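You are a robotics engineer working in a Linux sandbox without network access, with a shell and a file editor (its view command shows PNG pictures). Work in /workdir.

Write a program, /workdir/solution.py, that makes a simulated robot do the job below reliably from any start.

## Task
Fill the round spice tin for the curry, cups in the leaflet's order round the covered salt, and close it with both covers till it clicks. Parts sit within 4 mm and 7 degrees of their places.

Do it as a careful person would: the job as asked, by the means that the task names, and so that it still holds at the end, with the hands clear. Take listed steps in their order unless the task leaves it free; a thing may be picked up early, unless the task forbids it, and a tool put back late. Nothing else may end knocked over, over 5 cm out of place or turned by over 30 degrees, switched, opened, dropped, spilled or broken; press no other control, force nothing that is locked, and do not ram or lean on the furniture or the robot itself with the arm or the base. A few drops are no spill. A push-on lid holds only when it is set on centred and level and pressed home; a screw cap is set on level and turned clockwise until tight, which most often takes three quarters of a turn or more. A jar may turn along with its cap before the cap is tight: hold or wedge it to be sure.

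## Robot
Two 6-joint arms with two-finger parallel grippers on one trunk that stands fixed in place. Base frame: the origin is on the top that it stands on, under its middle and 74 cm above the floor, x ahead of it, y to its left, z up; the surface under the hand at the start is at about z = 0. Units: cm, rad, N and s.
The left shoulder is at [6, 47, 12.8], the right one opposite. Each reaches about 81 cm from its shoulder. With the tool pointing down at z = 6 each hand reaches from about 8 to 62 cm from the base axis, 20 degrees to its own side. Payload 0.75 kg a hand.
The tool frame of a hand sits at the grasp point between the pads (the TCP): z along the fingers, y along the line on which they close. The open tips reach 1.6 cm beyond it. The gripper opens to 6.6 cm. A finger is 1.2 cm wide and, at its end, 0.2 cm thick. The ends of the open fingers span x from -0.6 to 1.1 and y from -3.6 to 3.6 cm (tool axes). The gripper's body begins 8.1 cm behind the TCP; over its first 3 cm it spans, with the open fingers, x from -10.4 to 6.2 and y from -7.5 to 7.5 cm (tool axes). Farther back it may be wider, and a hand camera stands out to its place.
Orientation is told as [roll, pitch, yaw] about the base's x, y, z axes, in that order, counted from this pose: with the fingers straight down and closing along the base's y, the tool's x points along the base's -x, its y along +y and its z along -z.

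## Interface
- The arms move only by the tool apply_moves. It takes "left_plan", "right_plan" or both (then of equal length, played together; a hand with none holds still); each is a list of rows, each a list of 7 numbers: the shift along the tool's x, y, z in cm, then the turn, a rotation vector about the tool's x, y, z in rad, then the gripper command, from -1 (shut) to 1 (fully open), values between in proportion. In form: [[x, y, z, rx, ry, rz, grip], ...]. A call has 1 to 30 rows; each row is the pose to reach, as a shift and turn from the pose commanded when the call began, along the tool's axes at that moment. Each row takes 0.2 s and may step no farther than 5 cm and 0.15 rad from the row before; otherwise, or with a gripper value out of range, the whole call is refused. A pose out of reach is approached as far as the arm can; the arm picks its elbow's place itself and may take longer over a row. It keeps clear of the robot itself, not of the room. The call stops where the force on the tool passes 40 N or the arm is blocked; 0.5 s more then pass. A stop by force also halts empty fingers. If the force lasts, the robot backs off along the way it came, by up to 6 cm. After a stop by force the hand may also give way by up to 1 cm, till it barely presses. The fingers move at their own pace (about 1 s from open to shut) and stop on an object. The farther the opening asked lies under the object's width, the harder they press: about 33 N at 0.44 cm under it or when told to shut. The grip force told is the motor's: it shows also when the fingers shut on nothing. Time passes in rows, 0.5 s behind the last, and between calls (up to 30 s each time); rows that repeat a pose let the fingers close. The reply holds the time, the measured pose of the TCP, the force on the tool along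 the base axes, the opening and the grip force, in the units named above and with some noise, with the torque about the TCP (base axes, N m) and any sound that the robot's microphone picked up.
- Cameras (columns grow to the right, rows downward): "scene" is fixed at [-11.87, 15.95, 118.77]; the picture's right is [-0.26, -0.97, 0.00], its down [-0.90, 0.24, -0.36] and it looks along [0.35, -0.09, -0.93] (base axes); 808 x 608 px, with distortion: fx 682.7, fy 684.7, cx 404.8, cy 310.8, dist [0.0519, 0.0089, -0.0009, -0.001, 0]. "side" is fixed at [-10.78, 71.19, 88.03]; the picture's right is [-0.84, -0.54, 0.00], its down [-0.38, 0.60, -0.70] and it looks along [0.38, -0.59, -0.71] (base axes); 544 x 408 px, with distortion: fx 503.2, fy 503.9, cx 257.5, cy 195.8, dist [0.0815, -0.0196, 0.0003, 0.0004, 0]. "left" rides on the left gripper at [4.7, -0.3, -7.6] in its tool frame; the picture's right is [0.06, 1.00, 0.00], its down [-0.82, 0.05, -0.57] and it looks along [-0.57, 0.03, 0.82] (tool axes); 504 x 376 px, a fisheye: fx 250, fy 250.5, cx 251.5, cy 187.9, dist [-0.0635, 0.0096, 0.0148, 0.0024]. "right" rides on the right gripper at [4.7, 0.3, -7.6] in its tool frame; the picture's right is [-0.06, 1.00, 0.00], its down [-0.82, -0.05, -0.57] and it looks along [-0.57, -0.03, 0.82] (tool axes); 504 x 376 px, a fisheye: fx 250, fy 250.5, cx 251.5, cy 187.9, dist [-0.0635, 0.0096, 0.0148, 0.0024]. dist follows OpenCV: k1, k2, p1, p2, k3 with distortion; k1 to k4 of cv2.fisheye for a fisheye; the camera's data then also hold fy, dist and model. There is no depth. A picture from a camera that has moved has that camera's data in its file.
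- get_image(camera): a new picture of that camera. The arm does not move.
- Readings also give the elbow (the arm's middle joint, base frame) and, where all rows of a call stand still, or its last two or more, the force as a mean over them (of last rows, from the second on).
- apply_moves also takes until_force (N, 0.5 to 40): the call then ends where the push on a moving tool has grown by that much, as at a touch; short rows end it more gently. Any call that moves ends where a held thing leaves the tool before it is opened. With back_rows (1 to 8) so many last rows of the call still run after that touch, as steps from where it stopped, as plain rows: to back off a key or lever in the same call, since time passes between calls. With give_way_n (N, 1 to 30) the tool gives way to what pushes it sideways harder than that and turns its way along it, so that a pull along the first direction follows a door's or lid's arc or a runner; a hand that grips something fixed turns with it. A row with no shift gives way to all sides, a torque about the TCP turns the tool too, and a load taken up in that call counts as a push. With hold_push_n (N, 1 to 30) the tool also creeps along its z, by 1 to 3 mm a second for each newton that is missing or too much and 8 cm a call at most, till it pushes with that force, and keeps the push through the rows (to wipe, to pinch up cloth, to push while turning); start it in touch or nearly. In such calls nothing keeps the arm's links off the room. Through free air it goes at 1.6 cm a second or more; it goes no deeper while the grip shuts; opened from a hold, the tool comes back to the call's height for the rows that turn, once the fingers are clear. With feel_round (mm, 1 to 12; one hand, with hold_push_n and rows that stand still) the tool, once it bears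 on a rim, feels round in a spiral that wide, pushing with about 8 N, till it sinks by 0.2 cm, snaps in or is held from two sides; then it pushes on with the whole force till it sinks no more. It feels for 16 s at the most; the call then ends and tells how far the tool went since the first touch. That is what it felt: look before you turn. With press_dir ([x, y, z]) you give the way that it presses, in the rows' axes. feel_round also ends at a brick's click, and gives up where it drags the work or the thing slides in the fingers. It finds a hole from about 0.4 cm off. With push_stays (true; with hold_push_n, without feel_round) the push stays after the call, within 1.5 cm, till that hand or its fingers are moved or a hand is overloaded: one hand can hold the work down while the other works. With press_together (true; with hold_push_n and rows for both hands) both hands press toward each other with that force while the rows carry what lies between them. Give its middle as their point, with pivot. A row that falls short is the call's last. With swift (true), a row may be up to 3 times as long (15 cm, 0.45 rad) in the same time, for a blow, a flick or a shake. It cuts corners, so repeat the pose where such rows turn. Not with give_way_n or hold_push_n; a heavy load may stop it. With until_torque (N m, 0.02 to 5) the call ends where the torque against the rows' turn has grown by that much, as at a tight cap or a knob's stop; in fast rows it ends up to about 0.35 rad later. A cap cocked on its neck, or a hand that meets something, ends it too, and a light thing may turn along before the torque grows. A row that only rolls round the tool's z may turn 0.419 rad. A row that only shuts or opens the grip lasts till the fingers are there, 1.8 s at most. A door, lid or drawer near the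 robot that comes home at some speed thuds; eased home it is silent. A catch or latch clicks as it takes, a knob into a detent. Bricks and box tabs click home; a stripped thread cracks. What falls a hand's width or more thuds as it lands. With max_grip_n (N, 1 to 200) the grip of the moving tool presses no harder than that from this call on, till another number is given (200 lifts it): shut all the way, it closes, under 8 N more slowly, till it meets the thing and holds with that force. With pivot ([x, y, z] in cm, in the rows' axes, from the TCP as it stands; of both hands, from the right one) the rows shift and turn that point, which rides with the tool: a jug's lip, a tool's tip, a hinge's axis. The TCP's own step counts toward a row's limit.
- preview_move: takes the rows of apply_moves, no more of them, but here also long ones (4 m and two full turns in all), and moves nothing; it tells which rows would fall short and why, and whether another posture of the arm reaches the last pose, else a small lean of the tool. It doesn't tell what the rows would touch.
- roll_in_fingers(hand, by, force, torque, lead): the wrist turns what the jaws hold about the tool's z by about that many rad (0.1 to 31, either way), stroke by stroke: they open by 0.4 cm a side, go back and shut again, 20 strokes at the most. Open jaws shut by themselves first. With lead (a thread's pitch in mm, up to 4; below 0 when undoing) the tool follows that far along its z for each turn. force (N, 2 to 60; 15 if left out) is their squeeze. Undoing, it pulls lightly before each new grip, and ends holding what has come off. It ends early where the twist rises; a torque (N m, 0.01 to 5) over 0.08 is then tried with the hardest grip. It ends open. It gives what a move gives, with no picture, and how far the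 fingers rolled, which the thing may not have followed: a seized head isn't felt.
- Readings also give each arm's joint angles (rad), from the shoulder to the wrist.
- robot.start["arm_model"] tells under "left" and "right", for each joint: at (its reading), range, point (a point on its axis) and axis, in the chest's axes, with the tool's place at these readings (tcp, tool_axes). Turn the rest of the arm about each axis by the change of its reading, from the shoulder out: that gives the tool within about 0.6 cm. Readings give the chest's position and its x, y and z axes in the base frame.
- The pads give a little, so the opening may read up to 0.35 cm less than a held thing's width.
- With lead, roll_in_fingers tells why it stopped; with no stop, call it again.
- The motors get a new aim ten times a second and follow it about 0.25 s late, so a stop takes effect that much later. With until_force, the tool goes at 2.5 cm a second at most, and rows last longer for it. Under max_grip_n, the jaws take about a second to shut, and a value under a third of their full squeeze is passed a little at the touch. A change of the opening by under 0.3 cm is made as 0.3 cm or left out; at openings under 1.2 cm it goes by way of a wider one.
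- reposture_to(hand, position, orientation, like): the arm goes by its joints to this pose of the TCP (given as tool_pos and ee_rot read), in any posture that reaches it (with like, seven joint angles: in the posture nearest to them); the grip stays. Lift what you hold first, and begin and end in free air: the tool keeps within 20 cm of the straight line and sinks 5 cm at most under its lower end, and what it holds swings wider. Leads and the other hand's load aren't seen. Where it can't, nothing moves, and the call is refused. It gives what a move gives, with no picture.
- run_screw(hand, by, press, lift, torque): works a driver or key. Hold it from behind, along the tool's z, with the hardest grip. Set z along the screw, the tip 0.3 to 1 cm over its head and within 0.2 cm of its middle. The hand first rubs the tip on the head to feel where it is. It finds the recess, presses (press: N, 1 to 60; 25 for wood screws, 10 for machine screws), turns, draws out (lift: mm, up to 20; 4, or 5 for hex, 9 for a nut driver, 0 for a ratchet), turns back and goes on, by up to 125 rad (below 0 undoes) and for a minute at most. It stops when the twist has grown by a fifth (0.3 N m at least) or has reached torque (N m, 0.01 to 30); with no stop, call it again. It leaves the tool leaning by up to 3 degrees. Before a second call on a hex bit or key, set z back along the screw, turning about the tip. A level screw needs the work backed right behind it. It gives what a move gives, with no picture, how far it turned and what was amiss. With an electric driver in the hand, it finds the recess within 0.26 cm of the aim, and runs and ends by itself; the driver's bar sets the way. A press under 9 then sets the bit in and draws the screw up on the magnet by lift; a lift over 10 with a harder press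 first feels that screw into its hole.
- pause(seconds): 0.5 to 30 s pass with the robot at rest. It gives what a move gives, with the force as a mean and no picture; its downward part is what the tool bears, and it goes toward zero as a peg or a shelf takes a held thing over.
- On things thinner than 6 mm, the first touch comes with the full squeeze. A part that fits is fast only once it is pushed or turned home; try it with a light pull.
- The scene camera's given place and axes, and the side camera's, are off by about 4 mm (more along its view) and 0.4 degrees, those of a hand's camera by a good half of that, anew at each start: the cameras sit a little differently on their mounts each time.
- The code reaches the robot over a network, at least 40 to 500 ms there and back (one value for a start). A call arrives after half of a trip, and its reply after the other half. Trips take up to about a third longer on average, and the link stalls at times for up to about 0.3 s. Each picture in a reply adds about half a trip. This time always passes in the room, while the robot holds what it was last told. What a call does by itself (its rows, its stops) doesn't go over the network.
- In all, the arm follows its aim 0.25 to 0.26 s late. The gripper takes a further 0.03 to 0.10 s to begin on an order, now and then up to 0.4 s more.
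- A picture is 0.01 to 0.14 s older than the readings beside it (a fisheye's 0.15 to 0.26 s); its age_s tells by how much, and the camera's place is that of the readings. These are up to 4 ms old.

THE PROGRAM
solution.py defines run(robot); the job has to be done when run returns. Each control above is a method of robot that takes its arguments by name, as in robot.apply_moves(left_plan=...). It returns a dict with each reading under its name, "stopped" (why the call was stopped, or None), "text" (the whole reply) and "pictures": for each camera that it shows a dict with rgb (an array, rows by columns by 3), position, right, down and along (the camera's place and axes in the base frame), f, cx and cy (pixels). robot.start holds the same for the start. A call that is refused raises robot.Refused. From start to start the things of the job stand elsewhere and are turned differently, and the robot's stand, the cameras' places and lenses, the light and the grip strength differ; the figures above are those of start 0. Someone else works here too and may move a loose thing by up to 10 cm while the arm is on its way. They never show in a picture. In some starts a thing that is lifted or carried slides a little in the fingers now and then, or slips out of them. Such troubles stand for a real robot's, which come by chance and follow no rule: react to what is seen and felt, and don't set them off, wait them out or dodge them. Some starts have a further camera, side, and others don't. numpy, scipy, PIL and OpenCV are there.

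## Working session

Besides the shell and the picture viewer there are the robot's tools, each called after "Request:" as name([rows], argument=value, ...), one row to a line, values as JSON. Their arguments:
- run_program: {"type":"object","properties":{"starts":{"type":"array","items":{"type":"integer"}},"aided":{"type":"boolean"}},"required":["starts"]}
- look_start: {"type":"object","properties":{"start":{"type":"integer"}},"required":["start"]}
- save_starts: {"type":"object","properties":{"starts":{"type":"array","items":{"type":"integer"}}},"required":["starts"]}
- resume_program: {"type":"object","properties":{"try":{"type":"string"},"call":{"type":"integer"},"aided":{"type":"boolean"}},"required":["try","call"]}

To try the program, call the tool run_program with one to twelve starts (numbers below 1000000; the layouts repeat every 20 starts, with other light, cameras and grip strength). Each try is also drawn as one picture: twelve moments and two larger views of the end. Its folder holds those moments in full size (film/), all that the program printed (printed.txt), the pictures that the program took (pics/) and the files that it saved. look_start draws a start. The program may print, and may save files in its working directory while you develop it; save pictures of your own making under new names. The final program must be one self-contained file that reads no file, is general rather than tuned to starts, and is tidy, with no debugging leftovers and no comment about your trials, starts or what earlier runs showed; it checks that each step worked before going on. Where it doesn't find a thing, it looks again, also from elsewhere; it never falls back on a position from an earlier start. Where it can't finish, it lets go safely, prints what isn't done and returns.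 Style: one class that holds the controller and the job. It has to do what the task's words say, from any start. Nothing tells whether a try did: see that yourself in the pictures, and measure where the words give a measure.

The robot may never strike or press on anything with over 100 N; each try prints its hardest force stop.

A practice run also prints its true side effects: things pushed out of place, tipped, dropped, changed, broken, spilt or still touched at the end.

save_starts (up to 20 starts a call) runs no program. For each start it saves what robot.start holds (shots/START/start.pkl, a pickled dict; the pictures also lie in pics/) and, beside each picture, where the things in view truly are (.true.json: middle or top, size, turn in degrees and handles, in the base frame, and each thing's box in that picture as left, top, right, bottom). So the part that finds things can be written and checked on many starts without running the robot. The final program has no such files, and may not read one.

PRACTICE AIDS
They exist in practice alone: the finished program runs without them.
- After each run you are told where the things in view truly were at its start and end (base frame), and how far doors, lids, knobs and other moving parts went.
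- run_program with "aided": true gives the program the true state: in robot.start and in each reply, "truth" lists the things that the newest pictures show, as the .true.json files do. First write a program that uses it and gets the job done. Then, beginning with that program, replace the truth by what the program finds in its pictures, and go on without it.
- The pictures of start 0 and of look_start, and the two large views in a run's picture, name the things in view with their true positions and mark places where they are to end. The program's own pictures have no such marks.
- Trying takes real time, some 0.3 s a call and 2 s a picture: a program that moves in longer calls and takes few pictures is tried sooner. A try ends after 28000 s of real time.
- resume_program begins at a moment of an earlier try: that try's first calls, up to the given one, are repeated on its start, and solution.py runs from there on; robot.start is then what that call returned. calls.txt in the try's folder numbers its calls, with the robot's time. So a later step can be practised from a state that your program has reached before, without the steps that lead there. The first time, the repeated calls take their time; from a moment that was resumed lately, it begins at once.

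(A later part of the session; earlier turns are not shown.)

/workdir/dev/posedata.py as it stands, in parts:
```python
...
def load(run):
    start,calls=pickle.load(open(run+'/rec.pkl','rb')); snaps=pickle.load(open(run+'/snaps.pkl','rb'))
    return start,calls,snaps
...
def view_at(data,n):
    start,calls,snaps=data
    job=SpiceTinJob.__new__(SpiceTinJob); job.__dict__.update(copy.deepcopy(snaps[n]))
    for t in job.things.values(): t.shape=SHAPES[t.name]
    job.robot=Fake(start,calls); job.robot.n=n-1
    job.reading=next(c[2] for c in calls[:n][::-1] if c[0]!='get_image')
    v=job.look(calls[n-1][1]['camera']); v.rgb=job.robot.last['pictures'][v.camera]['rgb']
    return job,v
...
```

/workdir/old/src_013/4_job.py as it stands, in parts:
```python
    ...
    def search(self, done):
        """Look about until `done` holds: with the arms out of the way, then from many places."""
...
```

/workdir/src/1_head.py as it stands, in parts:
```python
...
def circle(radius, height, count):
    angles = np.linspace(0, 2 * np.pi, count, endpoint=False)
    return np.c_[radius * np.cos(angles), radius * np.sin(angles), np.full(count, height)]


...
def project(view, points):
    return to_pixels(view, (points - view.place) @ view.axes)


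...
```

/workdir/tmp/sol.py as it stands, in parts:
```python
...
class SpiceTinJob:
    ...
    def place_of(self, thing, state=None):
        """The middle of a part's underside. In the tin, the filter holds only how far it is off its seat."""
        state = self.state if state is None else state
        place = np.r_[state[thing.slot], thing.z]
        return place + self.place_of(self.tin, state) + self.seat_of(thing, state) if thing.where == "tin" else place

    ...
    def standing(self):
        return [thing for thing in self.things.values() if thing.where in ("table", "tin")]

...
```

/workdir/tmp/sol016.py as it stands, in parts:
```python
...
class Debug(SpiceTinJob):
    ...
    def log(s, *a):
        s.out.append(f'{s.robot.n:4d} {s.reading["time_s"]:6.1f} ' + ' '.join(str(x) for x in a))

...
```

Request:
run_program(starts=[100,101,102,103,104,105,106,107,108,109])

```text
start 100: the program ran to its end; ended at 562 s after 362 calls; force stops 0; side effects: none; picture: runs/027_start100/film.png
truly, at the start (base frame, cm): round spice tin middle [42.2, -5.5, 3.3], turned -98.0 degrees; salt cup middle [29.4, -45.0, 1.7], turned -91.0 degrees; turmeric cup middle [43.7, 16.4, 1.7], turned 50.0 degrees; mustard seed cup middle [44.1, -24.8, 1.7], turned 138.0 degrees; chilli powder cup middle [53.6, 11.6, 1.7], turned -23.0 degrees; curry leaf cup middle [22.9, 4.4, 1.7], turned 158.0 degrees; split gram cup middle [13.7, 4.6, 1.7], turned -75.0 degrees; cumin cup middle [26.9, 35.9, 1.7], turned 81.0 degrees; flat inner cover middle [54.1, 37.2, 0.9], turned 85.0 degrees; salt cover middle [20.5, -25.7, 1.0], turned 158.0 degrees; domed cover middle [48.0, -43.3, 2.1], turned -165.0 degrees; leaflet middle [73.7, 2.5, 13.3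], turned -91.0 degrees
truly, at the end (base frame, cm): round spice tin middle [42.3, -5.4, 3.3], turned -98.0 degrees; salt cup middle [42.3, -5.3, 2.1], turned -50.0 degrees; turmeric cup middle [36.1, -4.4, 2.1], turned -66.0 degrees; mustard seed cup middle [38.4, -10.4, 2.1], turned 147.0 degrees; chilli powder cup middle [44.6, -11.3, 2.1], turned -28.0 degrees; curry leaf cup middle [48.6, -6.4, 2.1], turned 86.0 degrees; split gram cup middle [46.3, -0.4, 2.1], turned -107.0 degrees; flat inner cover middle [42.3, -5.3, 6.2], turned 43.0 degrees; salt cover middle [42.3, -5.3, 4.3], turned 151.0 degrees; domed cover middle [42.3, -5.4, 7.7], turned -121.0 degrees
The tin is filled and has clicked shut.

start 101: the program ran to its end; ended at 525 s after 329 calls; force stops 0; side effects: none; picture: runs/027_start101/film.png
truly, at the start (base frame, cm): round spice tin middle [46.6, 11.7, 3.3], turned -110.0 degrees; salt cup middle [23.8, 18.0, 1.7], turned 158.0 degrees; turmeric cup middle [17.4, 27.2, 1.7], turned 102.0 degrees; mustard seed cup middle [20.7, -14.1, 1.7], turned -122.0 degrees; chilli powder cup middle [34.9, 36.7, 1.7], turned -65.0 degrees; curry leaf cup middle [8.0, 32.3, 1.7], turned -76.0 degrees; split gram cup middle [51.5, -8.4, 1.7], turned 86.0 degrees; cumin cup middle [33.5, 54.1, 1.7], turned 157.0 degrees; flat inner cover middle [52.0, 42.5, 0.9], turned -99.0 degrees; salt cover middle [26.4, 5.3, 1.0], turned -140.0 degrees; domed cover middle [44.5, -26.8, 2.1], turned -102.0 degrees; leaflet middle [72.1, 8.1, 13.3], turned -92.0 degrees
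truly, at the end (base frame, cm): round spice tin middle [46.8, 11.6, 3.3], turned -110.0 degrees; salt cup middle [46.8, 11.5, 2.1], turned 174.0 degrees; mustard seed cup middle [42.0, 7.4, 2.1], turned 155.0 degrees; chilli powder cup middle [48.0, 5.3, 2.1], turned -140.0 degrees; curry leaf cup middle [52.9, 9.4, 2.1], turned 178.0 degrees; split gram cup middle [51.7, 15.7, 2.1], turned -112.0 degrees; cumin cup middle [45.8, 17.9, 2.1], turned 56.0 degrees; flat inner cover middle [46.8, 11.6, 6.2], turned -136.0 degrees; salt cover middle [46.8, 11.5, 4.3], turned -114.0 degrees; domed cover middle [46.8, 11.6, 7.7], turned -26.0 degrees
The tin is filled and has clicked shut.

start 102: the program ran to its end; ended at 1132 s after 505 calls; force stops 0; side effects: none; picture: runs/027_start102/film.png
truly, at the start (base frame, cm): round spice tin middle [32.9, -5.2, 3.3], turned -88.0 degrees; salt cup middle [14.3, -1.5, 1.7], turned -59.0 degrees; turmeric cup middle [27.1, 11.0, 1.7], turned 6.0 degrees; mustard seed cup middle [12.2, -12.2, 1.7], turned 172.0 degrees; chilli powder cup middle [49.3, 8.9, 1.7], turned 158.0 degrees; curry leaf cup middle [21.3, 29.0, 1.7], turned 40.0 degrees; split gram cup middle [30.9, -24.2, 1.7], turned -89.0 degrees; cumin cup middle [9.9, 25.0, 1.7], turned 171.0 degrees; flat inner cover middle [45.9, 33.5, 0.9], turned 180.0 degrees; salt cover middle [44.6, -23.9, 1.0], turned 169.0 degrees; domed cover middle [39.3, -43.2, 2.1], turned 79.0 degrees; leaflet middle [67.7, -10.8, 13.3], turned -92.0 degrees
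truly, at the end (base frame, cm): round spice tin middle [32.9, -5.2, 3.3], turned -88.0 degrees; salt cup middle [32.9, -5.3, 2.1], turned -82.0 degrees; turmeric cup middle [26.5, -5.6, 2.1], turned 89.0 degrees; mustard seed cup middle [30.0, -10.8, 2.1], turned 144.0 degrees; chilli powder cup middle [36.4, -10.7, 2.1], turned 114.0 degrees; curry leaf cup middle [39.2, -4.9, 2.1], turned -114.0 degrees; split gram cup middle [35.8, 0.5, 2.1], turned -69.0 degrees; cumin cup middle [29.5, 0.1, 2.1], turned -172.0 degrees; flat inner cover middle [45.9, 33.5, 0.9], turned 180.0 degrees; salt cover middle [32.9, -5.3, 4.3], turned -166.0 degrees; domed cover middle [39.3, -43.2, 2.1], turned 79.0 degrees
Setback: the curry leaf is not where it was.
Setback: the salt is not where it should be.
Setback: the salt can't be gripped as it lies.
Setback: the salt can't be gripped as it lies.
Setback: the salt is not between the fingers.
Setback: the salt can't be gripped as it lies.
Setback: the salt can't be gripped as it lies.
Not done. Not in place: salt, flat cover, domed cover.

start 103: the program ran to its end; ended at 562 s after 355 calls; force stops 0; side effects: none; picture: runs/027_start103/film.png
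truly, at the start (base frame, cm): round spice tin middle [43.0, 6.1, 3.3], turned 7.0 degrees; salt cup middle [24.8, -14.5, 1.7], turned -96.0 degrees; turmeric cup middle [21.0, 0.5, 1.7], turned -8.0 degrees; mustard seed cup middle [36.4, -15.5, 1.7], turned 143.0 degrees; chilli powder cup middle [3.2, 13.8, 1.7], turned -79.0 degrees; curry leaf cup middle [24.8, 10.5, 1.7], turned 115.0 degrees; split gram cup middle [45.8, -22.2, 1.7], turned -126.0 degrees; cumin cup middle [14.8, 11.3, 1.7], turned 89.0 degrees; flat inner cover middle [42.4, 33.5, 0.9], turned 123.0 degrees; salt cover middle [15.6, -35.3, 1.0], turned 135.0 degrees; domed cover middle [48.6, -45.6, 2.1], turned -117.0 degrees; leaflet middle [68.3, -1.6, 13.3], turned -89.0 degrees
truly, at the end (base frame, cm): round spice tin middle [43.1, 5.7, 3.3], turned 7.0 degrees; salt cup middle [43.2, 5.7, 2.1], turned -69.0 degrees; turmeric cup middle [37.4, 8.2, 2.1], turned 33.0 degrees; mustard seed cup middle [38.1, 1.9, 2.1], turned 103.0 degrees; chilli powder cup middle [44.0, -0.6, 2.1], turned -83.0 degrees; curry leaf cup middle [48.9, 3.3, 2.1], turned 147.0 degrees; split gram cup middle [48.2, 9.6, 2.1], turned 42.0 degrees; cumin cup middle [42.4, 12.0, 2.1], turned 72.0 degrees; flat inner cover middle [43.1, 5.7, 6.3], turned 95.0 degrees; salt cover middle [43.2, 5.7, 4.3], turned -94.0 degrees; domed cover middle [43.1, 5.7, 7.7], turned -81.0 degrees
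Setback: the curry leaf is not where it was.
The tin is filled and has clicked shut.

start 104: the program ran to its end; ended at 570 s after 341 calls; force stops 0; side effects: none; picture: runs/027_start104/film.png
truly, at the start (base frame, cm): round spice tin middle [40.0, 0.0, 3.3], turned -90.0 degrees; salt cup middle [44.9, -17.2, 1.7], turned 98.0 degrees; turmeric cup middle [52.0, 16.2, 1.7], turned -92.0 degrees; mustard seed cup middle [56.2, 4.8, 1.7], turned -96.0 degrees; chilli powder cup middle [16.8, 2.4, 1.7], turned -171.0 degrees; curry leaf cup middle [28.1, 18.7, 1.7], turned 104.0 degrees; split gram cup middle [17.0, -7.3, 1.7], turned -36.0 degrees; cumin cup middle [24.7, 39.6, 1.7], turned 145.0 degrees; flat inner cover middle [60.2, 36.2, 0.9], turned 122.0 degrees; salt cover middle [32.3, -27.7, 1.0], turned 72.0 degrees; domed cover middle [55.0, -38.4, 2.1], turned -26.0 degrees; leaflet middle [72.4, 0.0, 13.3], turned -90.0 degrees
truly, at the end (base frame, cm): round spice tin middle [39.9, -0.1, 3.3], turned -90.0 degrees; salt cup middle [40.0, -0.1, 2.1], turned 116.0 degrees; turmeric cup middle [33.6, 0.0, 2.1], turned 128.0 degrees; mustard seed cup middle [36.7, -5.5, 2.1], turned -131.0 degrees; chilli powder cup middle [43.1, -5.5, 2.1], turned 49.0 degrees; curry leaf cup middle [46.3, -0.1, 2.1], turned 135.0 degrees; cumin cup middle [36.8, 5.4, 2.1], turned 103.0 degrees; flat inner cover middle [39.9, 0.0, 6.3], turned 79.0 degrees; salt cover middle [40.0, -0.1, 4.3], turned 93.0 degrees; domed cover middle [39.9, -0.1, 7.7], turned 16.0 degrees
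Setback: stopped in row 8 (left hand): the held thing left the tool; the commanded pose is now the measured one.
The tin is filled and has clicked shut.

start 105: the program ran to its end; ended at 539 s after 323 calls; force stops 0; side effects: none; picture: runs/027_start105/film.png
truly, at the start (base frame, cm): round spice tin middle [37.3, 5.0, 3.3], turned -89.0 degrees; salt cup middle [21.0, -7.5, 1.7], turned -64.0 degrees; turmeric cup middle [28.1, 23.7, 1.7], turned -6.0 degrees; mustard seed cup middle [31.6, -13.0, 1.7], turned 48.0 degrees; chilli powder cup middle [11.6, 25.7, 1.7], turned -87.0 degrees; curry leaf cup middle [11.9, 9.9, 1.7], turned 104.0 degrees; split gram cup middle [42.9, -11.8, 1.7], turned 40.0 degrees; cumin cup middle [46.7, 20.9, 1.7], turned 174.0 degrees; flat inner cover middle [42.1, 43.1, 0.9], turned -66.0 degrees; salt cover middle [7.7, -25.3, 1.0], turned -145.0 degrees; domed cover middle [36.4, -34.5, 2.1], turned 74.0 degrees; leaflet middle [63.4, -7.0, 13.3], turned -87.0 degrees
truly, at the end (base frame, cm): round spice tin middle [37.2, 4.7, 3.3], turned -89.0 degrees; salt cup middle [37.1, 4.8, 2.1], turned -44.0 degrees; turmeric cup middle [30.9, 4.6, 2.1], turned 31.0 degrees; mustard seed cup middle [34.1, -0.7, 2.1], turned 54.0 degrees; curry leaf cup middle [43.6, 4.9, 2.1], turned -179.0 degrees; split gram cup middle [40.3, 10.4, 2.1], turned -141.0 degrees; cumin cup middle [34.0, 10.2, 2.1], turned 139.0 degrees; flat inner cover middle [37.3, 4.7, 6.2], turned -114.0 degrees; salt cover middle [37.1, 4.8, 4.3], turned -168.0 degrees; domed cover middle [37.2, 4.7, 7.7], turned 107.0 degrees
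The tin is filled and has clicked shut.

start 106: the program ran to its end; ended at 468 s after 310 calls; force stops 0; side effects: none; picture: runs/027_start106/film.png
truly, at the start (base frame, cm): round spice tin middle [35.0, -10.0, 3.3], turned -90.0 degrees; salt cup middle [16.8, -9.2, 1.7], turned 113.0 degrees; turmeric cup middle [30.4, 6.5, 1.7], turned -135.0 degrees; mustard seed cup middle [17.3, -20.9, 1.7], turned 106.0 degrees; chilli powder cup middle [13.3, 10.7, 1.7], turned -9.0 degrees; curry leaf cup middle [19.7, -0.4, 1.7], turned -166.0 degrees; split gram cup middle [39.6, -29.0, 1.7], turned 133.0 degrees; cumin cup middle [13.1, 21.4, 1.7], turned 26.0 degrees; flat inner cover middle [37.6, 32.3, 0.9], turned -41.0 degrees; salt cover middle [25.0, -42.0, 1.0], turned 105.0 degrees; domed cover middle [55.7, -51.3, 2.1], turned 118.0 degrees; leaflet middle [65.6, -11.2, 13.3], turned -90.0 degrees
truly, at the end (base frame, cm): round spice tin middle [35.0, -10.1, 3.3], turned -90.0 degrees; salt cup middle [34.9, -10.0, 2.1], turned 92.0 degrees; turmeric cup middle [28.6, -10.2, 2.1], turned -42.0 degrees; mustard seed cup middle [31.8, -15.5, 2.1], turned 96.0 degrees; chilli powder cup middle [38.2, -15.6, 2.1], turned -167.0 degrees; curry leaf cup middle [41.3, -10.1, 2.1], turned 123.0 degrees; split gram cup middle [38.1, -4.6, 2.1], turned 163.0 degrees; cumin cup middle [31.7, -4.6, 2.1], turned 31.0 degrees; flat inner cover middle [35.0, -10.0, 6.3], turned -79.0 degrees; salt cover middle [34.9, -10.0, 4.3], turned 141.0 degrees; domed cover middle [35.0, -10.1, 7.7], turned 175.0 degrees
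Setback: the mustard seed is not where it was.
The tin is filled and has clicked shut.

start 107: the program ran to its end; ended at 554 s after 365 calls; force stops 0; side effects: none; picture: runs/027_start107/film.png
truly, at the start (base frame, cm): round spice tin middle [38.6, -0.9, 3.3], turned -82.0 degrees; salt cup middle [19.8, -21.0, 1.7], turned 45.0 degrees; turmeric cup middle [21.6, 8.2, 1.7], turned 153.0 degrees; mustard seed cup middle [16.4, -33.6, 1.7], turned 79.0 degrees; chilli powder cup middle [56.7, 3.3, 1.7], turned 72.0 degrees; curry leaf cup middle [19.3, 26.3, 1.7], turned -168.0 degrees; split gram cup middle [35.2, -19.6, 1.7], turned -78.0 degrees; cumin cup middle [25.2, 17.6, 1.7], turned 22.0 degrees; flat inner cover middle [40.0, 41.6, 0.9], turned 31.0 degrees; salt cover middle [18.1, -9.6, 1.0], turned -141.0 degrees; domed cover middle [52.0, -37.5, 2.1], turned 104.0 degrees; leaflet middle [72.9, 1.2, 13.3], turned -88.0 degrees
truly, at the end (base frame, cm): round spice tin middle [38.6, -1.0, 3.3], turned -82.0 degrees; flat inner cover middle [38.7, -0.9, 6.3], turned -14.0 degrees; domed cover middle [38.6, -1.0, 7.7], turned 147.0 degrees
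Setback: stopped in row 10 (right hand): the held thing left the tool; the commanded pose is now the measured one.
The tin is filled and has clicked shut.

start 108: the program ran to its end; ended at 631 s after 302 calls; force stops 0; side effects: none; picture: runs/027_start108/film.png
truly, at the start (base frame, cm): round spice tin middle [31.8, 1.6, 3.3], turned 180.0 degrees; salt cup middle [20.9, -19.7, 1.7], turned -106.0 degrees; turmeric cup middle [13.6, 7.6, 1.7], turned -177.0 degrees; mustard seed cup middle [39.1, -14.7, 1.7], turned -59.0 degrees; chilli powder cup middle [22.8, 18.6, 1.7], turned -112.0 degrees; curry leaf cup middle [-3.6, 33.3, 1.7], turned -150.0 degrees; split gram cup middle [10.9, -0.6, 1.7], turned 111.0 degrees; cumin cup middle [20.3, 37.6, 1.7], turned -104.0 degrees; flat inner cover middle [39.1, 28.3, 0.9], turned -82.0 degrees; salt cover middle [20.5, -33.9, 1.0], turned 120.0 degrees; domed cover middle [39.5, -35.2, 2.1], turned -86.0 degrees; leaflet middle [62.3, 2.1, 13.3], turned -88.0 degrees
truly, at the end (base frame, cm): round spice tin middle [31.6, 1.2, 3.3], turned -179.0 degrees; salt cup middle [31.5, 1.2, 2.1], turned -104.0 degrees; turmeric cup middle [26.1, -2.1, 2.1], turned 110.0 degrees; mustard seed cup middle [31.7, -5.2, 2.1], turned -25.0 degrees; chilli powder cup middle [37.2, -2.0, 2.1], turned -99.0 degrees; curry leaf cup middle [37.1, 4.3, 2.1], turned -174.0 degrees; split gram cup middle [31.5, 7.6, 2.1], turned -139.0 degrees; cumin cup middle [26.1, 4.2, 2.1], turned -109.0 degrees; flat inner cover middle [31.6, 1.2, 6.3], turned -112.0 degrees; domed cover middle [31.6, 1.2, 7.7], turned -44.0 degrees
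The tin is filled and has clicked shut.

start 109: the program ran to its end; ended at 485 s after 317 calls; force stops 0; side effects: none; picture: runs/027_start109/film.png
truly, at the start (base frame, cm): round spice tin middle [18.6, -10.7, 3.3], turned -86.0 degrees; salt cup middle [15.9, -31.3, 1.7], turned -103.0 degrees; turmeric cup middle [11.9, 12.5, 1.7], turned -24.0 degrees; mustard seed cup middle [33.6, -50.5, 1.7], turned -166.0 degrees; chilli powder cup middle [32.6, 24.0, 1.7], turned -174.0 degrees; curry leaf cup middle [23.1, 18.1, 1.7], turned -165.0 degrees; split gram cup middle [54.3, -10.7, 1.7], turned -55.0 degrees; cumin cup middle [51.0, 2.5, 1.7], turned 38.0 degrees; flat inner cover middle [58.4, 32.5, 0.9], turned -63.0 degrees; salt cover middle [34.8, -23.8, 1.0], turned -25.0 degrees; domed cover middle [51.5, -47.3, 2.1], turned 104.0 degrees; leaflet middle [71.8, -10.6, 13.3], turned -87.0 degrees
truly, at the end (base frame, cm): round spice tin middle [18.6, -10.6, 3.3], turned -86.0 degrees; salt cup middle [18.5, -10.6, 2.1], turned -90.0 degrees; turmeric cup middle [12.3, -11.1, 2.1], turned 57.0 degrees; mustard seed cup middle [15.9, -16.3, 2.1], turned -106.0 degrees; chilli powder cup middle [22.2, -15.8, 2.1], turned 166.0 degrees; curry leaf cup middle [24.9, -10.1, 2.1], turned -133.0 degrees; split gram cup middle [21.4, -4.9, 2.1], turned -27.0 degrees; cumin cup middle [15.0, -5.4, 2.1], turned 83.0 degrees; flat inner cover middle [18.7, -10.7, 6.2], turned -125.0 degrees; salt cover middle [18.5, -10.6, 4.3], turned 6.0 degrees; domed cover middle [18.6, -10.6, 7.7], turned 176.0 degrees
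The tin is filled and has clicked shut.
```

```bash
cd /workdir; ls runs/027_start102 | head; sed -n '225,300p' runs/027_start102/calls.txt | cut -c1-110; ls runs/027_start102/pics | wc -l; cat runs/027_start102/pics/$(ls runs/027_start102/pics | grep right.json | sed -n 30p)
```

```text
calls.txt
film
film.png
pics
printed.txt
solution.py
225 373.9 s apply_moves
226 374.1 s get_image
227 377.6 s apply_moves
228 377.8 s get_image
229 379.7 s apply_moves
230 379.9 s get_image
231 382.0 s apply_moves
232 382.2 s get_image
233 384.2 s apply_moves
234 384.4 s get_image
235 386.7 s apply_moves
236 388.6 s apply_moves
237 388.7 s get_image
238 390.8 s apply_moves
239 392.7 s apply_moves
240 394.6 s apply_moves
241 396.4 s apply_moves
242 398.3 s apply_moves
243 400.6 s apply_moves
244 402.9 s apply_moves
245 403.1 s get_image
246 403.5 s get_image
247 408.6 s apply_moves
248 413.5 s apply_moves
249 413.7 s get_image
250 416.8 s apply_moves
251 416.9 s get_image
252 420.0 s apply_moves
253 420.2 s get_image
254 426.0 s apply_moves
255 426.1 s get_image
256 426.7 s get_image
257 427.3 s get_image
258 432.6 s apply_moves
259 432.7 s get_image
260 436.0 s apply_moves
261 436.2 s get_image
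262 439.4 s apply_moves
263 439.6 s get_image
264 449.6 s apply_moves
265 449.8 s get_image
266 453.1 s apply_moves
267 453.3 s get_image
268 456.5 s apply_moves
269 456.7 s get_image
270 471.3 s apply_moves
271 471.5 s get_image
272 474.6 s apply_moves
273 474.8 s get_image
274 478.0 s apply_moves
275 478.1 s get_image
276 487.9 s apply_moves
277 488.0 s get_image
278 491.2 s apply_moves
279 491.4 s get_image
280 494.5 s apply_moves
281 494.7 s get_image
282 506.4 s apply_moves
283 509.5 s apply_moves
284 509.6 s get_image
285 512.8 s apply_moves
286 513.0 s get_image
287 516.1 s apply_moves
288 516.3 s get_image
289 526.1 s apply_moves
290 526.3 s get_image
291 529.4 s apply_moves
292 529.6 s get_image
293 532.8 s apply_moves
294 533.0 s get_image
295 548.2 s apply_moves
296 550.1 s apply_moves
297 550.2 s get_image
298 553.4 s apply_moves
299 553.5 s get_image
300 559.9 s apply_moves
470
{"position": [33.46, -7.75, 14.85], "right": [-0.3612, -0.9322, 0.0232], "down": [-0.5375, 0.2285, 0.8117], "along": [-0.762, 0.2807, -0.5836], "f": 250.0, "cx": 251.5, "cy": 187.9, "fy": 250.5, "dist": [-0.0635, 0.0096, 0.0148, 0.0024], "model": "fisheye", "age_s": 0.24}
```

View /workdir/runs/027_start102/film.png

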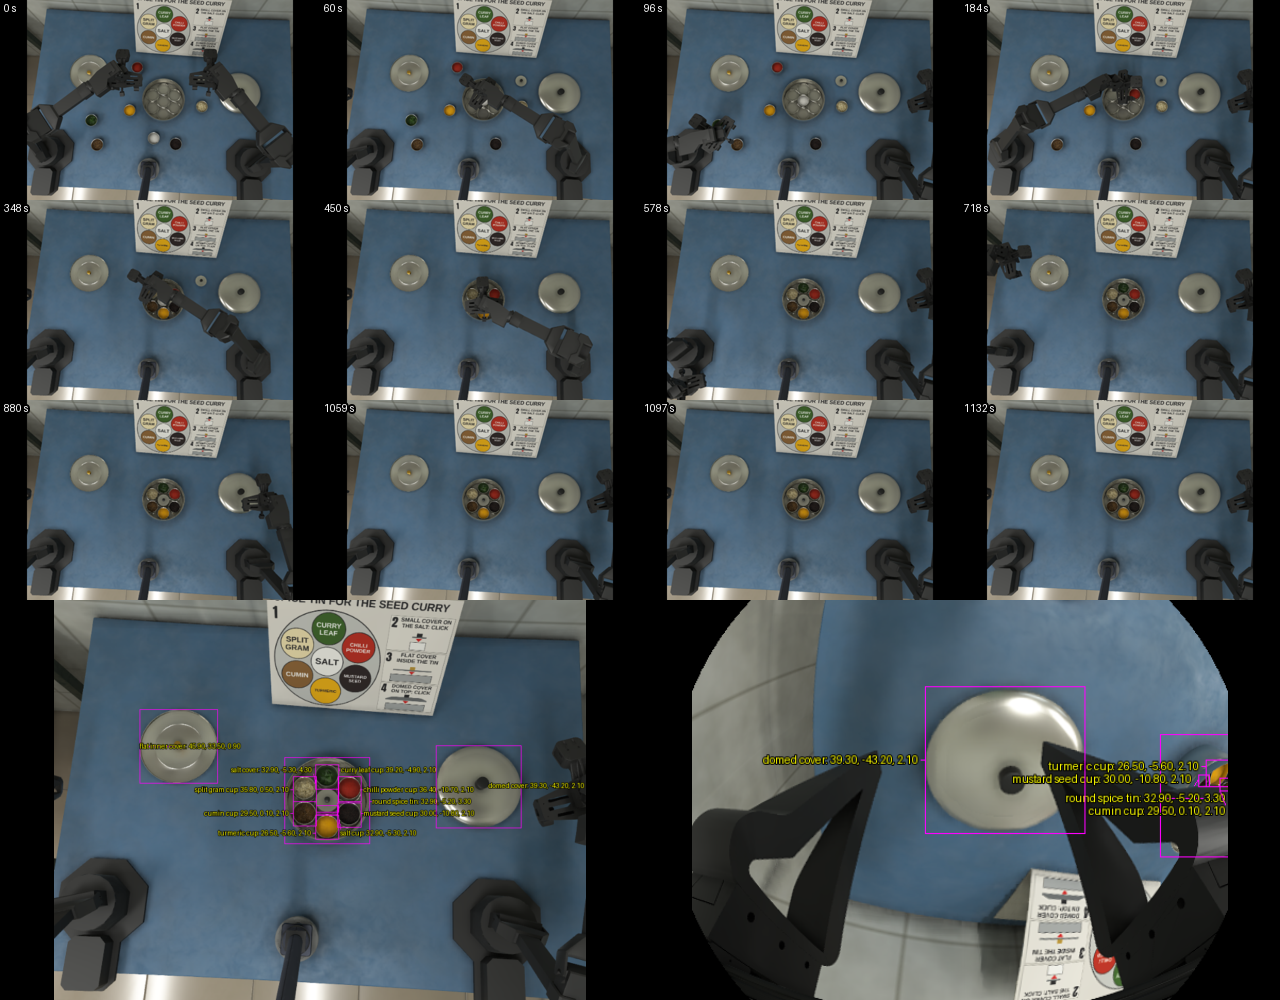

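```bash
cd /workdir && cat > dev/missstat.py <<'EOF'
import sys,re,collections
C=collections.Counter(); looks=0; ex={}
for r in sys.argv[1:]:
    done=set(); moved=set()
    for l in open(r+'/log.txt').read().split('\n'):
        m=re.search(r'DONE (.*?) off',l)
        if m: done.add(m[1])
        if ' look ' in l:
            looks+=1
            m=re.search(r'look (\w+) \d+ missed (\{.*?\})',l)
            if m:
                for n in eval(m[2]):
                    k=(n if 'cover' in n or n in('tin','salt') else 'cup','in' if n in done else 'table','hand' if m[1] in('left','right') else m[1],'+'.join(c[:4] for c in ('salt cover','flat cover','domed cover') if c in done),'held' if 'HELD' in l else '')
                    C[k]+=1; ex.setdefault(k,[]).append(r[5:]+':'+l[:4].strip())
print(looks,'looks')
for k,v in sorted(C.items()): print(v,k,ex[k][:4])
EOF
python dev/missstat.py runs/02[46]_start* runs/019_start*
```

```text
3837 looks
1 ('cup', 'in', 'hand', '', 'held') ['019_start21:189']
330 ('cup', 'in', 'hand', 'salt', '') ['024_start22:298', '024_start22:298', '024_start22:298', '024_start22:298']
96 ('cup', 'in', 'scene', 'salt', '') ['024_start22:294', '024_start22:294', '024_start22:294', '024_start22:294']
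20 ('cup', 'in', 'side', 'salt', '') ['024_start22:296', '024_start22:296', '019_start20:318', '019_start20:318']
7 ('cup', 'table', 'hand', '', '') ['024_start26:145', '024_start30:53', '026_start41:90', '026_start47:106']
8 ('cup', 'table', 'hand', '', 'held') ['024_start22:173', '024_start22:175', '024_start22:177', '024_start30:89']
12 ('cup', 'table', 'scene', '', '') ['026_start45:3', '026_start45:3', '026_start45:3', '026_start45:11']
29 ('domed cover', 'table', 'hand', '', '') ['024_start22:6', '024_start22:134', '024_start23:41', '024_start23:88']
67 ('domed cover', 'table', 'hand', '', 'held') ['024_start22:52', '024_start22:93', '024_start22:95', '024_start22:142']
7 ('domed cover', 'table', 'hand', 'salt', '') ['024_start22:298', '024_start22:304', '024_start26:313', '019_start20:326']
2 ('domed cover', 'table', 'hand', 'salt', 'held') ['026_start55:242', '026_start55:244']
6 ('flat cover', 'in', 'scene', 'salt+flat', '') ['026_start47:311', '019_start21:367', '019_start21:368', '019_start21:376']
1 ('flat cover', 'in', 'side', 'salt+flat', '') ['019_start21:369']
2 ('flat cover', 'table', 'hand', '', 'held') ['026_start54:25', '019_start31:219']
14 ('flat cover', 'table', 'hand', 'salt', '') ['026_start38:329', '019_start20:302', '019_start20:310', '019_start20:372']
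1 ('flat cover', 'table', 'scene', 'salt', '') ['024_start22:309']
5 ('salt', 'in', 'hand', '', 'held') ['024_start29:150', '026_start39:138', '026_start53:202', '026_start53:204']
1 ('salt', 'in', 'scene', 'salt', '') ['019_start20:386']
1 ('salt', 'table', 'hand', '', '') ['019_start31:15']
55 ('salt cover', 'in', 'hand', 'salt', '') ['024_start22:298', '024_start22:300', '024_start22:302', '024_start22:304']
1 ('salt cover', 'in', 'hand', 'salt', 'held') ['026_start56:321']
16 ('salt cover', 'in', 'scene', 'salt', '') ['024_start22:294', '024_start22:295', '019_start20:316', '019_start20:317']
6 ('salt cover', 'in', 'side', 'salt', '') ['024_start22:296', '019_start20:318', '019_start20:388', '019_start21:293']
1 ('salt cover', 'table', 'hand', '', '') ['026_start47:200']
2 ('salt cover', 'table', 'hand', '', 'held') ['026_start47:208', '019_start27:105']
3 ('tin', 'table', 'hand', '', '') ['024_start22:42', '024_start28:67', '026_start47:178']
3 ('tin', 'table', 'hand', '', 'held') ['024_start24:74', '024_start30:91', '026_start54:47']
11 ('tin', 'table', 'scene', '', '') ['026_start40:188', '026_start40:254', '026_start45:3', '026_start45:36']
1 ('tin', 'table', 'scene', 'salt', '') ['026_start45:241']
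2 ('tin', 'table', 'side', '', '') ['024_start32:4', '024_start32:147']
```

```bash
cd /workdir && grep -E "look (scene|side)" runs/026_start45/log.txt | cut -c1-140; head -14 runs/026_start45/log.txt | cut -c1-150; cat > tmp/ov.py <<'EOF'
import sys
exec(open('/workdir/dev/posedata.py').read())
d=load('runs/'+sys.argv[1]); job,v=view_at(d,int(sys.argv[2]))
im=cv2.resize(np.ascontiguousarray(v.rgb[...,::-1]),None,fx=2,fy=2,interpolation=cv2.INTER_CUBIC)
for t in job.standing():
    for p in project(v,job.place_of(t)+circle(*t.shape.ring,24)): cv2.circle(im,tuple((2*p+.5).round().astype(int)),1,(0,0,255) if t.name in v.missed else (0,255,0),-1)
print(v.seen,v.missed,v.table); cv2.imwrite('tmp/b.png',im[100:1100,200:1500])
EOF
python tmp/ov.py 026_start45 3
```

```text
   3   10.4  look scene 7 missed {'split gram', 'curry leaf', 'chilli powder', 'tin'} 
   4   10.4  look side 8  
  11   24.7  look scene 9 missed {'chilli powder'} 
  36   68.5  look scene 6 missed {'split gram', 'turmeric', 'chilli powder', 'tin'} 
  61  113.9  look scene 7 missed {'turmeric', 'chilli powder', 'tin'} 
  86  160.5  look scene 6 missed {'split gram', 'turmeric', 'tin'} 
 113  212.4  look scene 5 missed {'tin'} 
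 140  264.1  look scene 4 missed {'split gram', 'tin'} 
 166  309.0  look scene 6 missed {'tin'} 
 184  350.3  look scene 9 missed {'tin'} 
 211  407.1  look scene 9 missed {'tin'} 
 241  467.4  look scene 5 missed {'tin'} 
 276  538.5  look scene 3  
   1    5.1   move l 11 by [-3.33 25.82 -7.33] err [-0.14  0.01 -0.05] [-0.6  0.3  0.2] F [6. 1. 3.] op 6.6 b [ 9  0 -2 -9 -5  5]
   2   10.4   move r 19 by [  0.29 -49.32   0.09] err [-0.07 -0.11 -0.35] [ 1.4  0.3 -0.2] F [ 5. -1.  2.] op 6.6 b [ 24  -6  -7 -23   3  22]
   3   10.4  look scene 7 missed {'split gram', 'curry leaf', 'chilli powder', 'tin'} 
   4   10.4  look side 8  
   5   16.9   move l 16 by [ 10.4  -38.6   -5.92] err [-0.01 -0.05 -0.37] [ 0.9 -0.1  0.3] F [-6.  6. -2.] op 6.6 b [ 3 -9  1  4 -7 -7]
   6   16.9  look left 7  inn [ 0.15 -0.02  0.12]
   7   20.8   move l 9 by [-7.83 -1.38  0.26] err [-0.02 -0.14 -0.07] [ 0.1 -0.  -0.6] F [ 5. -6.  1.] op 6.6 b [  0 -14   5   5  -8   1]
   8   20.8  look left 4  inn [-0.02  0.07 -0.12]
   9   24.7   move l 9 by [-3.61 -6.86  0.19] err [-0.09  0.1   0.04] [-0.  -0.1 -0.1] F [-3.  8. -2.] op 6.6 b [-1 -8 -2  7 -6  1]
  10   24.7  look left 5  inn [0.06 0.05 0.09]
  10   24.7 SEATS 1.0 true 1.0
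  11   24.7  look scene 9 missed {'chilli powder'} 
  11   24.7 PICK salt [21.05 -7.82  0.  ] left cost 0.3 lean 10 shift 0.00 head -75 
  12   30.3   move l 12 by [ -7.26 -12.77  -3.82] err [ 0.13 -0.05 -0.36] [ 0.5 -0.3  0.6] F [-3. 11. -2.] op 6.6 b [ -3 -20   7  16 -11 -12]
{'cumin', 'domed cover', 'flat cover', 'salt cover', 'mustard seed', 'salt', 'turmeric'} {'tin', 'split gram', 'chilli powder', 'curry leaf'} [58.31021 67.92035 73.49763]
```

View /workdir/tmp/b.png

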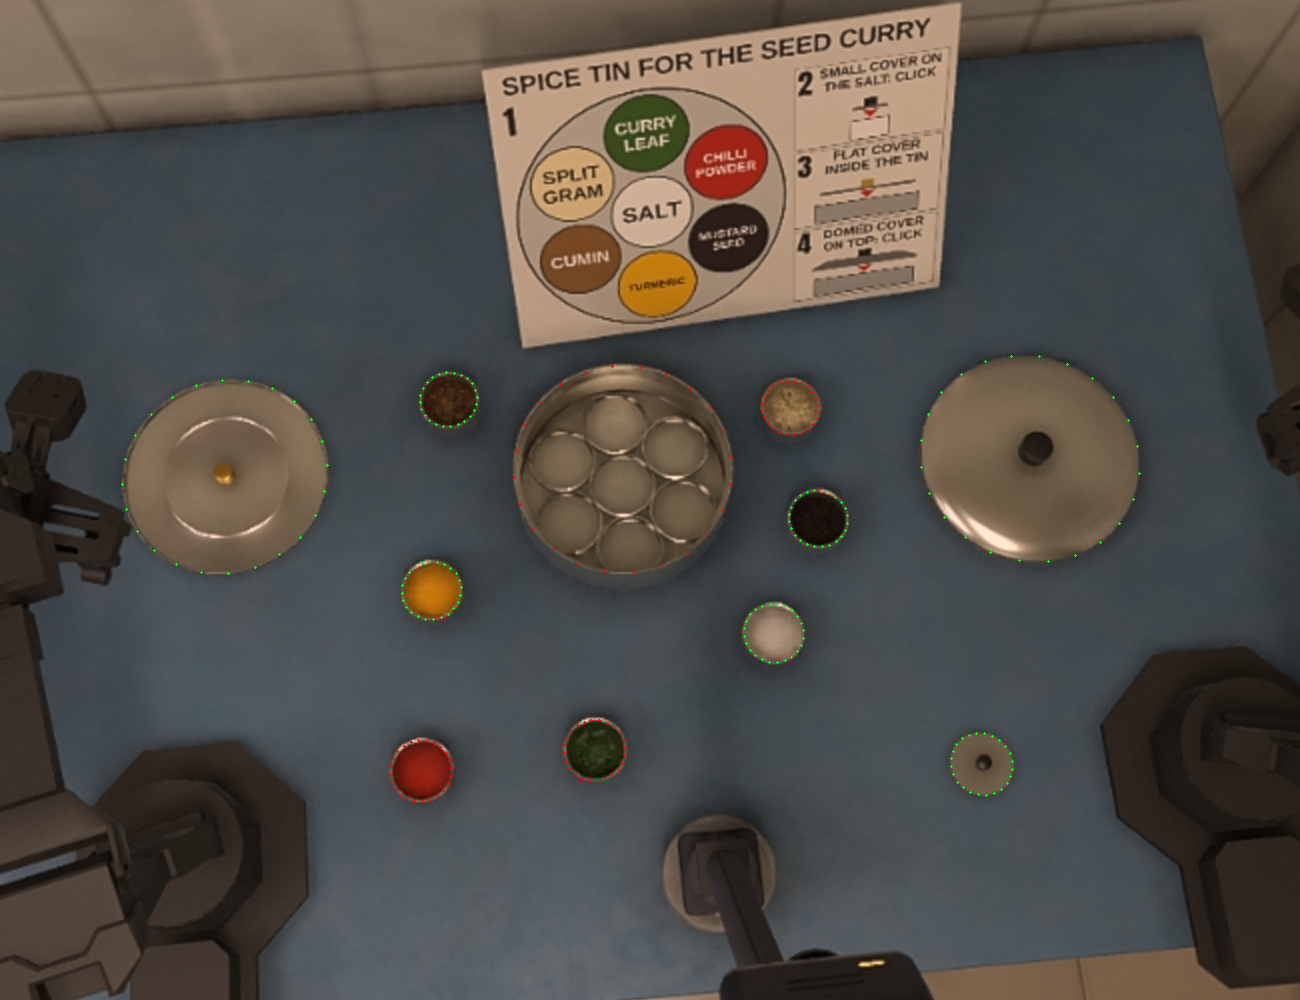

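```bash
cd /workdir && nproc && free -g | head -2 && cat dev/t_disc.py && cat tmp/ed.py
```

```text
2
               total        used        free      shared  buff/cache   available
Mem:               3           0           3           0           0           3
import pickle,json,sys,time
exec(open('tmp/sol.py').read())
np.set_printoptions(precision=2,suppress=True,linewidth=170)
NM={'round spice tin':TIN,'flat inner cover':FLAT_COVER}
nm=lambda n:NM.get(n,n.replace(' cup',''))
for s in range(20):
    st=pickle.load(open(f'shots/{s}/start.pkl','rb')); job=SpiceTinJob(Record(start=st))
    T={}
    for cn in st['pictures']: T.update({nm(t['name']):t for t in json.load(open(f'shots/{s}/pics/000_{cn}.true.json'))['things']})
    t0=time.time(); out=[]
    for cn in('scene','side','left','right'):
        v=job.make_view(cn,st['pictures'][cn])
        if v.arm: out.append('L%d'%job.calibrate_lens(v))
        seen,missed=job.measure(v)
        f=job.discover(v,[n for n,t in job.things.items() if t.where is None])
        out.append(f'{cn}:{len(seen)}+{len(f)}'+(f' missed{missed}' if missed else ''))
        if not v.arm and not job.leaflet: job.read_leaflet(v)
    err={n:np.linalg.norm(job.place_of(t)[:2]-T[n]['centre'][:2]) for n,t in job.things.items() if t.where and n in T}
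    lf=job.leaflet
    if lf and 'leaflet' not in T: le=(lf.order==list(CUPS[1:]),lf.place.round(1).tolist())
    elif lf:
        a=np.radians(T['leaflet']['yaw']+90); c=np.r_[T['leaflet']['centre'][:2],0]-9.9*level(a)
        le=(lf.order==list(CUPS[1:]),(lf.place-c)[:2].round(1).tolist(),float(round(lf.yaw-a,2)))
    else: le=None
    print(s,' '.join(out),'| max err %.2f'%max(err.values()),[n for n in err if err[n]>1.2],'nf',[n for n,t in job.things.items() if not t.where],le,'%.1fs'%(time.time()-t0))
def sub(f,a,b):
    f='/workdir/'+f; s=open(f).read(); assert s.count(a)==1,(f,a,s.count(a)); open(f,'w').write(s.replace(a,b))
def between(f,a,b,new):
    f='/workdir/'+f; s=open(f).read(); assert s.count(a)==1,(a,s.count(a)); i=s.index(a); j=s.index(b,i+1); open(f,'w').write(s[:i]+new+s[j:])
H,M,V,J='src/1_head.py','src/2_model.py','src/3_motion.py','src/4_job.py'
```

Request:
save_starts(starts=[500,501,502,503,504,505,506,507,508,509,510,511,512,513,514,515,516,517,518,519])

```text
shots/500: start.pkl, pics/000_scene.true.json, pics/000_right.true.json, pics/000_left.true.json, pics/000_side.true.json
shots/501: start.pkl, pics/000_scene.true.json, pics/000_right.true.json, pics/000_left.true.json, pics/000_side.true.json
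shots/502: start.pkl, pics/000_scene.true.json, pics/000_right.true.json, pics/000_left.true.json, pics/000_side.true.json
shots/503: start.pkl, pics/000_scene.true.json, pics/000_right.true.json, pics/000_left.true.json, pics/000_side.true.json
shots/504: start.pkl, pics/000_scene.true.json, pics/000_right.true.json, pics/000_left.true.json, pics/000_side.true.json
shots/505: start.pkl, pics/000_scene.true.json, pics/000_right.true.json, pics/000_left.true.json, pics/000_side.true.json
shots/506: start.pkl, pics/000_scene.true.json, pics/000_right.true.json, pics/000_left.true.json, pics/000_side.true.json
shots/507: start.pkl, pics/000_scene.true.json, pics/000_right.true.json, pics/000_left.true.json, pics/000_side.true.json
shots/508: start.pkl, pics/000_scene.true.json, pics/000_right.true.json, pics/000_left.true.json, pics/000_side.true.json
shots/509: start.pkl, pics/000_scene.true.json, pics/000_right.true.json, pics/000_left.true.json, pics/000_side.true.json
shots/510: start.pkl, pics/000_scene.true.json, pics/000_right.true.json, pics/000_left.true.json, pics/000_side.true.json
shots/511: start.pkl, pics/000_scene.true.json, pics/000_right.true.json, pics/000_left.true.json, pics/000_side.true.json
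shots/512: start.pkl, pics/000_scene.true.json, pics/000_right.true.json, pics/000_left.true.json, pics/000_side.true.json
shots/513: start.pkl, pics/000_scene.true.json, pics/000_right.true.json, pics/000_left.true.json, pics/000_side.true.json
shots/514: start.pkl, pics/000_scene.true.json, pics/000_right.true.json, pics/000_left.true.json, pics/000_side.true.json
shots/515: start.pkl, pics/000_scene.true.json, pics/000_right.true.json, pics/000_left.true.json, pics/000_side.true.json
shots/516: start.pkl, pics/000_scene.true.json, pics/000_right.true.json, pics/000_left.true.json, pics/000_side.true.json
shots/517: start.pkl, pics/000_scene.true.json, pics/000_right.true.json, pics/000_left.true.json, pics/000_side.true.json
shots/518: start.pkl, pics/000_scene.true.json, pics/000_right.true.json, pics/000_left.true.json, pics/000_side.true.json
shots/519: start.pkl, pics/000_scene.true.json, pics/000_right.true.json, pics/000_left.true.json, pics/000_side.true.json
```

Request:
save_starts(starts=[520,521,522,523,524,525,526,527,528,529,530,531,532,533,534,535,536,537,538,539])

```text
shots/520: start.pkl, pics/000_scene.true.json, pics/000_right.true.json, pics/000_left.true.json, pics/000_side.true.json
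shots/521: start.pkl, pics/000_scene.true.json, pics/000_right.true.json, pics/000_left.true.json, pics/000_side.true.json
shots/522: start.pkl, pics/000_scene.true.json, pics/000_right.true.json, pics/000_left.true.json, pics/000_side.true.json
shots/523: start.pkl, pics/000_scene.true.json, pics/000_right.true.json, pics/000_left.true.json, pics/000_side.true.json
shots/524: start.pkl, pics/000_scene.true.json, pics/000_right.true.json, pics/000_left.true.json, pics/000_side.true.json
shots/525: start.pkl, pics/000_scene.true.json, pics/000_right.true.json, pics/000_left.true.json, pics/000_side.true.json
shots/526: start.pkl, pics/000_scene.true.json, pics/000_right.true.json, pics/000_left.true.json, pics/000_side.true.json
shots/527: start.pkl, pics/000_scene.true.json, pics/000_right.true.json, pics/000_left.true.json, pics/000_side.true.json
shots/528: start.pkl, pics/000_scene.true.json, pics/000_right.true.json, pics/000_left.true.json, pics/000_side.true.json
shots/529: start.pkl, pics/000_scene.true.json, pics/000_right.true.json, pics/000_left.true.json, pics/000_side.true.json
shots/530: start.pkl, pics/000_scene.true.json, pics/000_right.true.json, pics/000_left.true.json, pics/000_side.true.json
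shots/531: start.pkl, pics/000_scene.true.json, pics/000_right.true.json, pics/000_left.true.json, pics/000_side.true.json
shots/532: start.pkl, pics/000_scene.true.json, pics/000_right.true.json, pics/000_left.true.json, pics/000_side.true.json
shots/533: start.pkl, pics/000_scene.true.json, pics/000_right.true.json, pics/000_left.true.json, pics/000_side.true.json
shots/534: start.pkl, pics/000_scene.true.json, pics/000_right.true.json, pics/000_left.true.json, pics/000_side.true.json
shots/535: start.pkl, pics/000_scene.true.json, pics/000_right.true.json, pics/000_left.true.json, pics/000_side.true.json
shots/536: start.pkl, pics/000_scene.true.json, pics/000_right.true.json, pics/000_left.true.json, pics/000_side.true.json
shots/537: start.pkl, pics/000_scene.true.json, pics/000_right.true.json, pics/000_left.true.json, pics/000_side.true.json
shots/538: start.pkl, pics/000_scene.true.json, pics/000_right.true.json, pics/000_left.true.json, pics/000_side.true.json
shots/539: start.pkl, pics/000_scene.true.json, pics/000_right.true.json, pics/000_left.true.json, pics/000_side.true.json
```

Request:
save_starts(starts=[540,541,542,543,544,545,546,547,548,549,550,551,552,553,554,555,556,557,558,559])

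```text
shots/540: start.pkl, pics/000_scene.true.json, pics/000_right.true.json, pics/000_left.true.json, pics/000_side.true.json
shots/541: start.pkl, pics/000_scene.true.json, pics/000_right.true.json, pics/000_left.true.json, pics/000_side.true.json
shots/542: start.pkl, pics/000_scene.true.json, pics/000_right.true.json, pics/000_left.true.json, pics/000_side.true.json
shots/543: start.pkl, pics/000_scene.true.json, pics/000_right.true.json, pics/000_left.true.json, pics/000_side.true.json
shots/544: start.pkl, pics/000_scene.true.json, pics/000_right.true.json, pics/000_left.true.json, pics/000_side.true.json
shots/545: start.pkl, pics/000_scene.true.json, pics/000_right.true.json, pics/000_left.true.json, pics/000_side.true.json
shots/546: start.pkl, pics/000_scene.true.json, pics/000_right.true.json, pics/000_left.true.json, pics/000_side.true.json
shots/547: start.pkl, pics/000_scene.true.json, pics/000_right.true.json, pics/000_left.true.json, pics/000_side.true.json
shots/548: start.pkl, pics/000_scene.true.json, pics/000_right.true.json, pics/000_left.true.json, pics/000_side.true.json
shots/549: start.pkl, pics/000_scene.true.json, pics/000_right.true.json, pics/000_left.true.json, pics/000_side.true.json
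shots/550: start.pkl, pics/000_scene.true.json, pics/000_right.true.json, pics/000_left.true.json, pics/000_side.true.json
shots/551: start.pkl, pics/000_scene.true.json, pics/000_right.true.json, pics/000_left.true.json, pics/000_side.true.json
shots/552: start.pkl, pics/000_scene.true.json, pics/000_right.true.json, pics/000_left.true.json, pics/000_side.true.json
shots/553: start.pkl, pics/000_scene.true.json, pics/000_right.true.json, pics/000_left.true.json, pics/000_side.true.json
shots/554: start.pkl, pics/000_scene.true.json, pics/000_right.true.json, pics/000_left.true.json, pics/000_side.true.json
shots/555: start.pkl, pics/000_scene.true.json, pics/000_right.true.json, pics/000_left.true.json, pics/000_side.true.json
shots/556: start.pkl, pics/000_scene.true.json, pics/000_right.true.json, pics/000_left.true.json, pics/000_side.true.json
shots/557: start.pkl, pics/000_scene.true.json, pics/000_right.true.json, pics/000_left.true.json, pics/000_side.true.json
shots/558: start.pkl, pics/000_scene.true.json, pics/000_right.true.json, pics/000_left.true.json, pics/000_side.true.json
shots/559: start.pkl, pics/000_scene.true.json, pics/000_right.true.json, pics/000_left.true.json, pics/000_side.true.json
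```

Request:
save_starts(starts=[560,561,562,563,564,565,566,567,568,569,570,571,572,573,574,575,576,577,578,579])

```text
shots/560: start.pkl, pics/000_scene.true.json, pics/000_right.true.json, pics/000_left.true.json, pics/000_side.true.json
shots/561: start.pkl, pics/000_scene.true.json, pics/000_right.true.json, pics/000_left.true.json, pics/000_side.true.json
shots/562: start.pkl, pics/000_scene.true.json, pics/000_right.true.json, pics/000_left.true.json, pics/000_side.true.json
shots/563: start.pkl, pics/000_scene.true.json, pics/000_right.true.json, pics/000_left.true.json, pics/000_side.true.json
shots/564: start.pkl, pics/000_scene.true.json, pics/000_right.true.json, pics/000_left.true.json, pics/000_side.true.json
shots/565: start.pkl, pics/000_scene.true.json, pics/000_right.true.json, pics/000_left.true.json, pics/000_side.true.json
shots/566: start.pkl, pics/000_scene.true.json, pics/000_right.true.json, pics/000_left.true.json, pics/000_side.true.json
shots/567: start.pkl, pics/000_scene.true.json, pics/000_right.true.json, pics/000_left.true.json, pics/000_side.true.json
shots/568: start.pkl, pics/000_scene.true.json, pics/000_right.true.json, pics/000_left.true.json, pics/000_side.true.json
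shots/569: start.pkl, pics/000_scene.true.json, pics/000_right.true.json, pics/000_left.true.json, pics/000_side.true.json
shots/570: start.pkl, pics/000_scene.true.json, pics/000_right.true.json, pics/000_left.true.json, pics/000_side.true.json
shots/571: start.pkl, pics/000_scene.true.json, pics/000_right.true.json, pics/000_left.true.json, pics/000_side.true.json
shots/572: start.pkl, pics/000_scene.true.json, pics/000_right.true.json, pics/000_left.true.json, pics/000_side.true.json
shots/573: start.pkl, pics/000_scene.true.json, pics/000_right.true.json, pics/000_left.true.json, pics/000_side.true.json
shots/574: start.pkl, pics/000_scene.true.json, pics/000_right.true.json, pics/000_left.true.json, pics/000_side.true.json
shots/575: start.pkl, pics/000_scene.true.json, pics/000_right.true.json, pics/000_left.true.json, pics/000_side.true.json
shots/576: start.pkl, pics/000_scene.true.json, pics/000_right.true.json, pics/000_left.true.json, pics/000_side.true.json
shots/577: start.pkl, pics/000_scene.true.json, pics/000_right.true.json, pics/000_left.true.json, pics/000_side.true.json
shots/578: start.pkl, pics/000_scene.true.json, pics/000_right.true.json, pics/000_left.true.json, pics/000_side.true.json
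shots/579: start.pkl, pics/000_scene.true.json, pics/000_right.true.json, pics/000_left.true.json, pics/000_side.true.json
```

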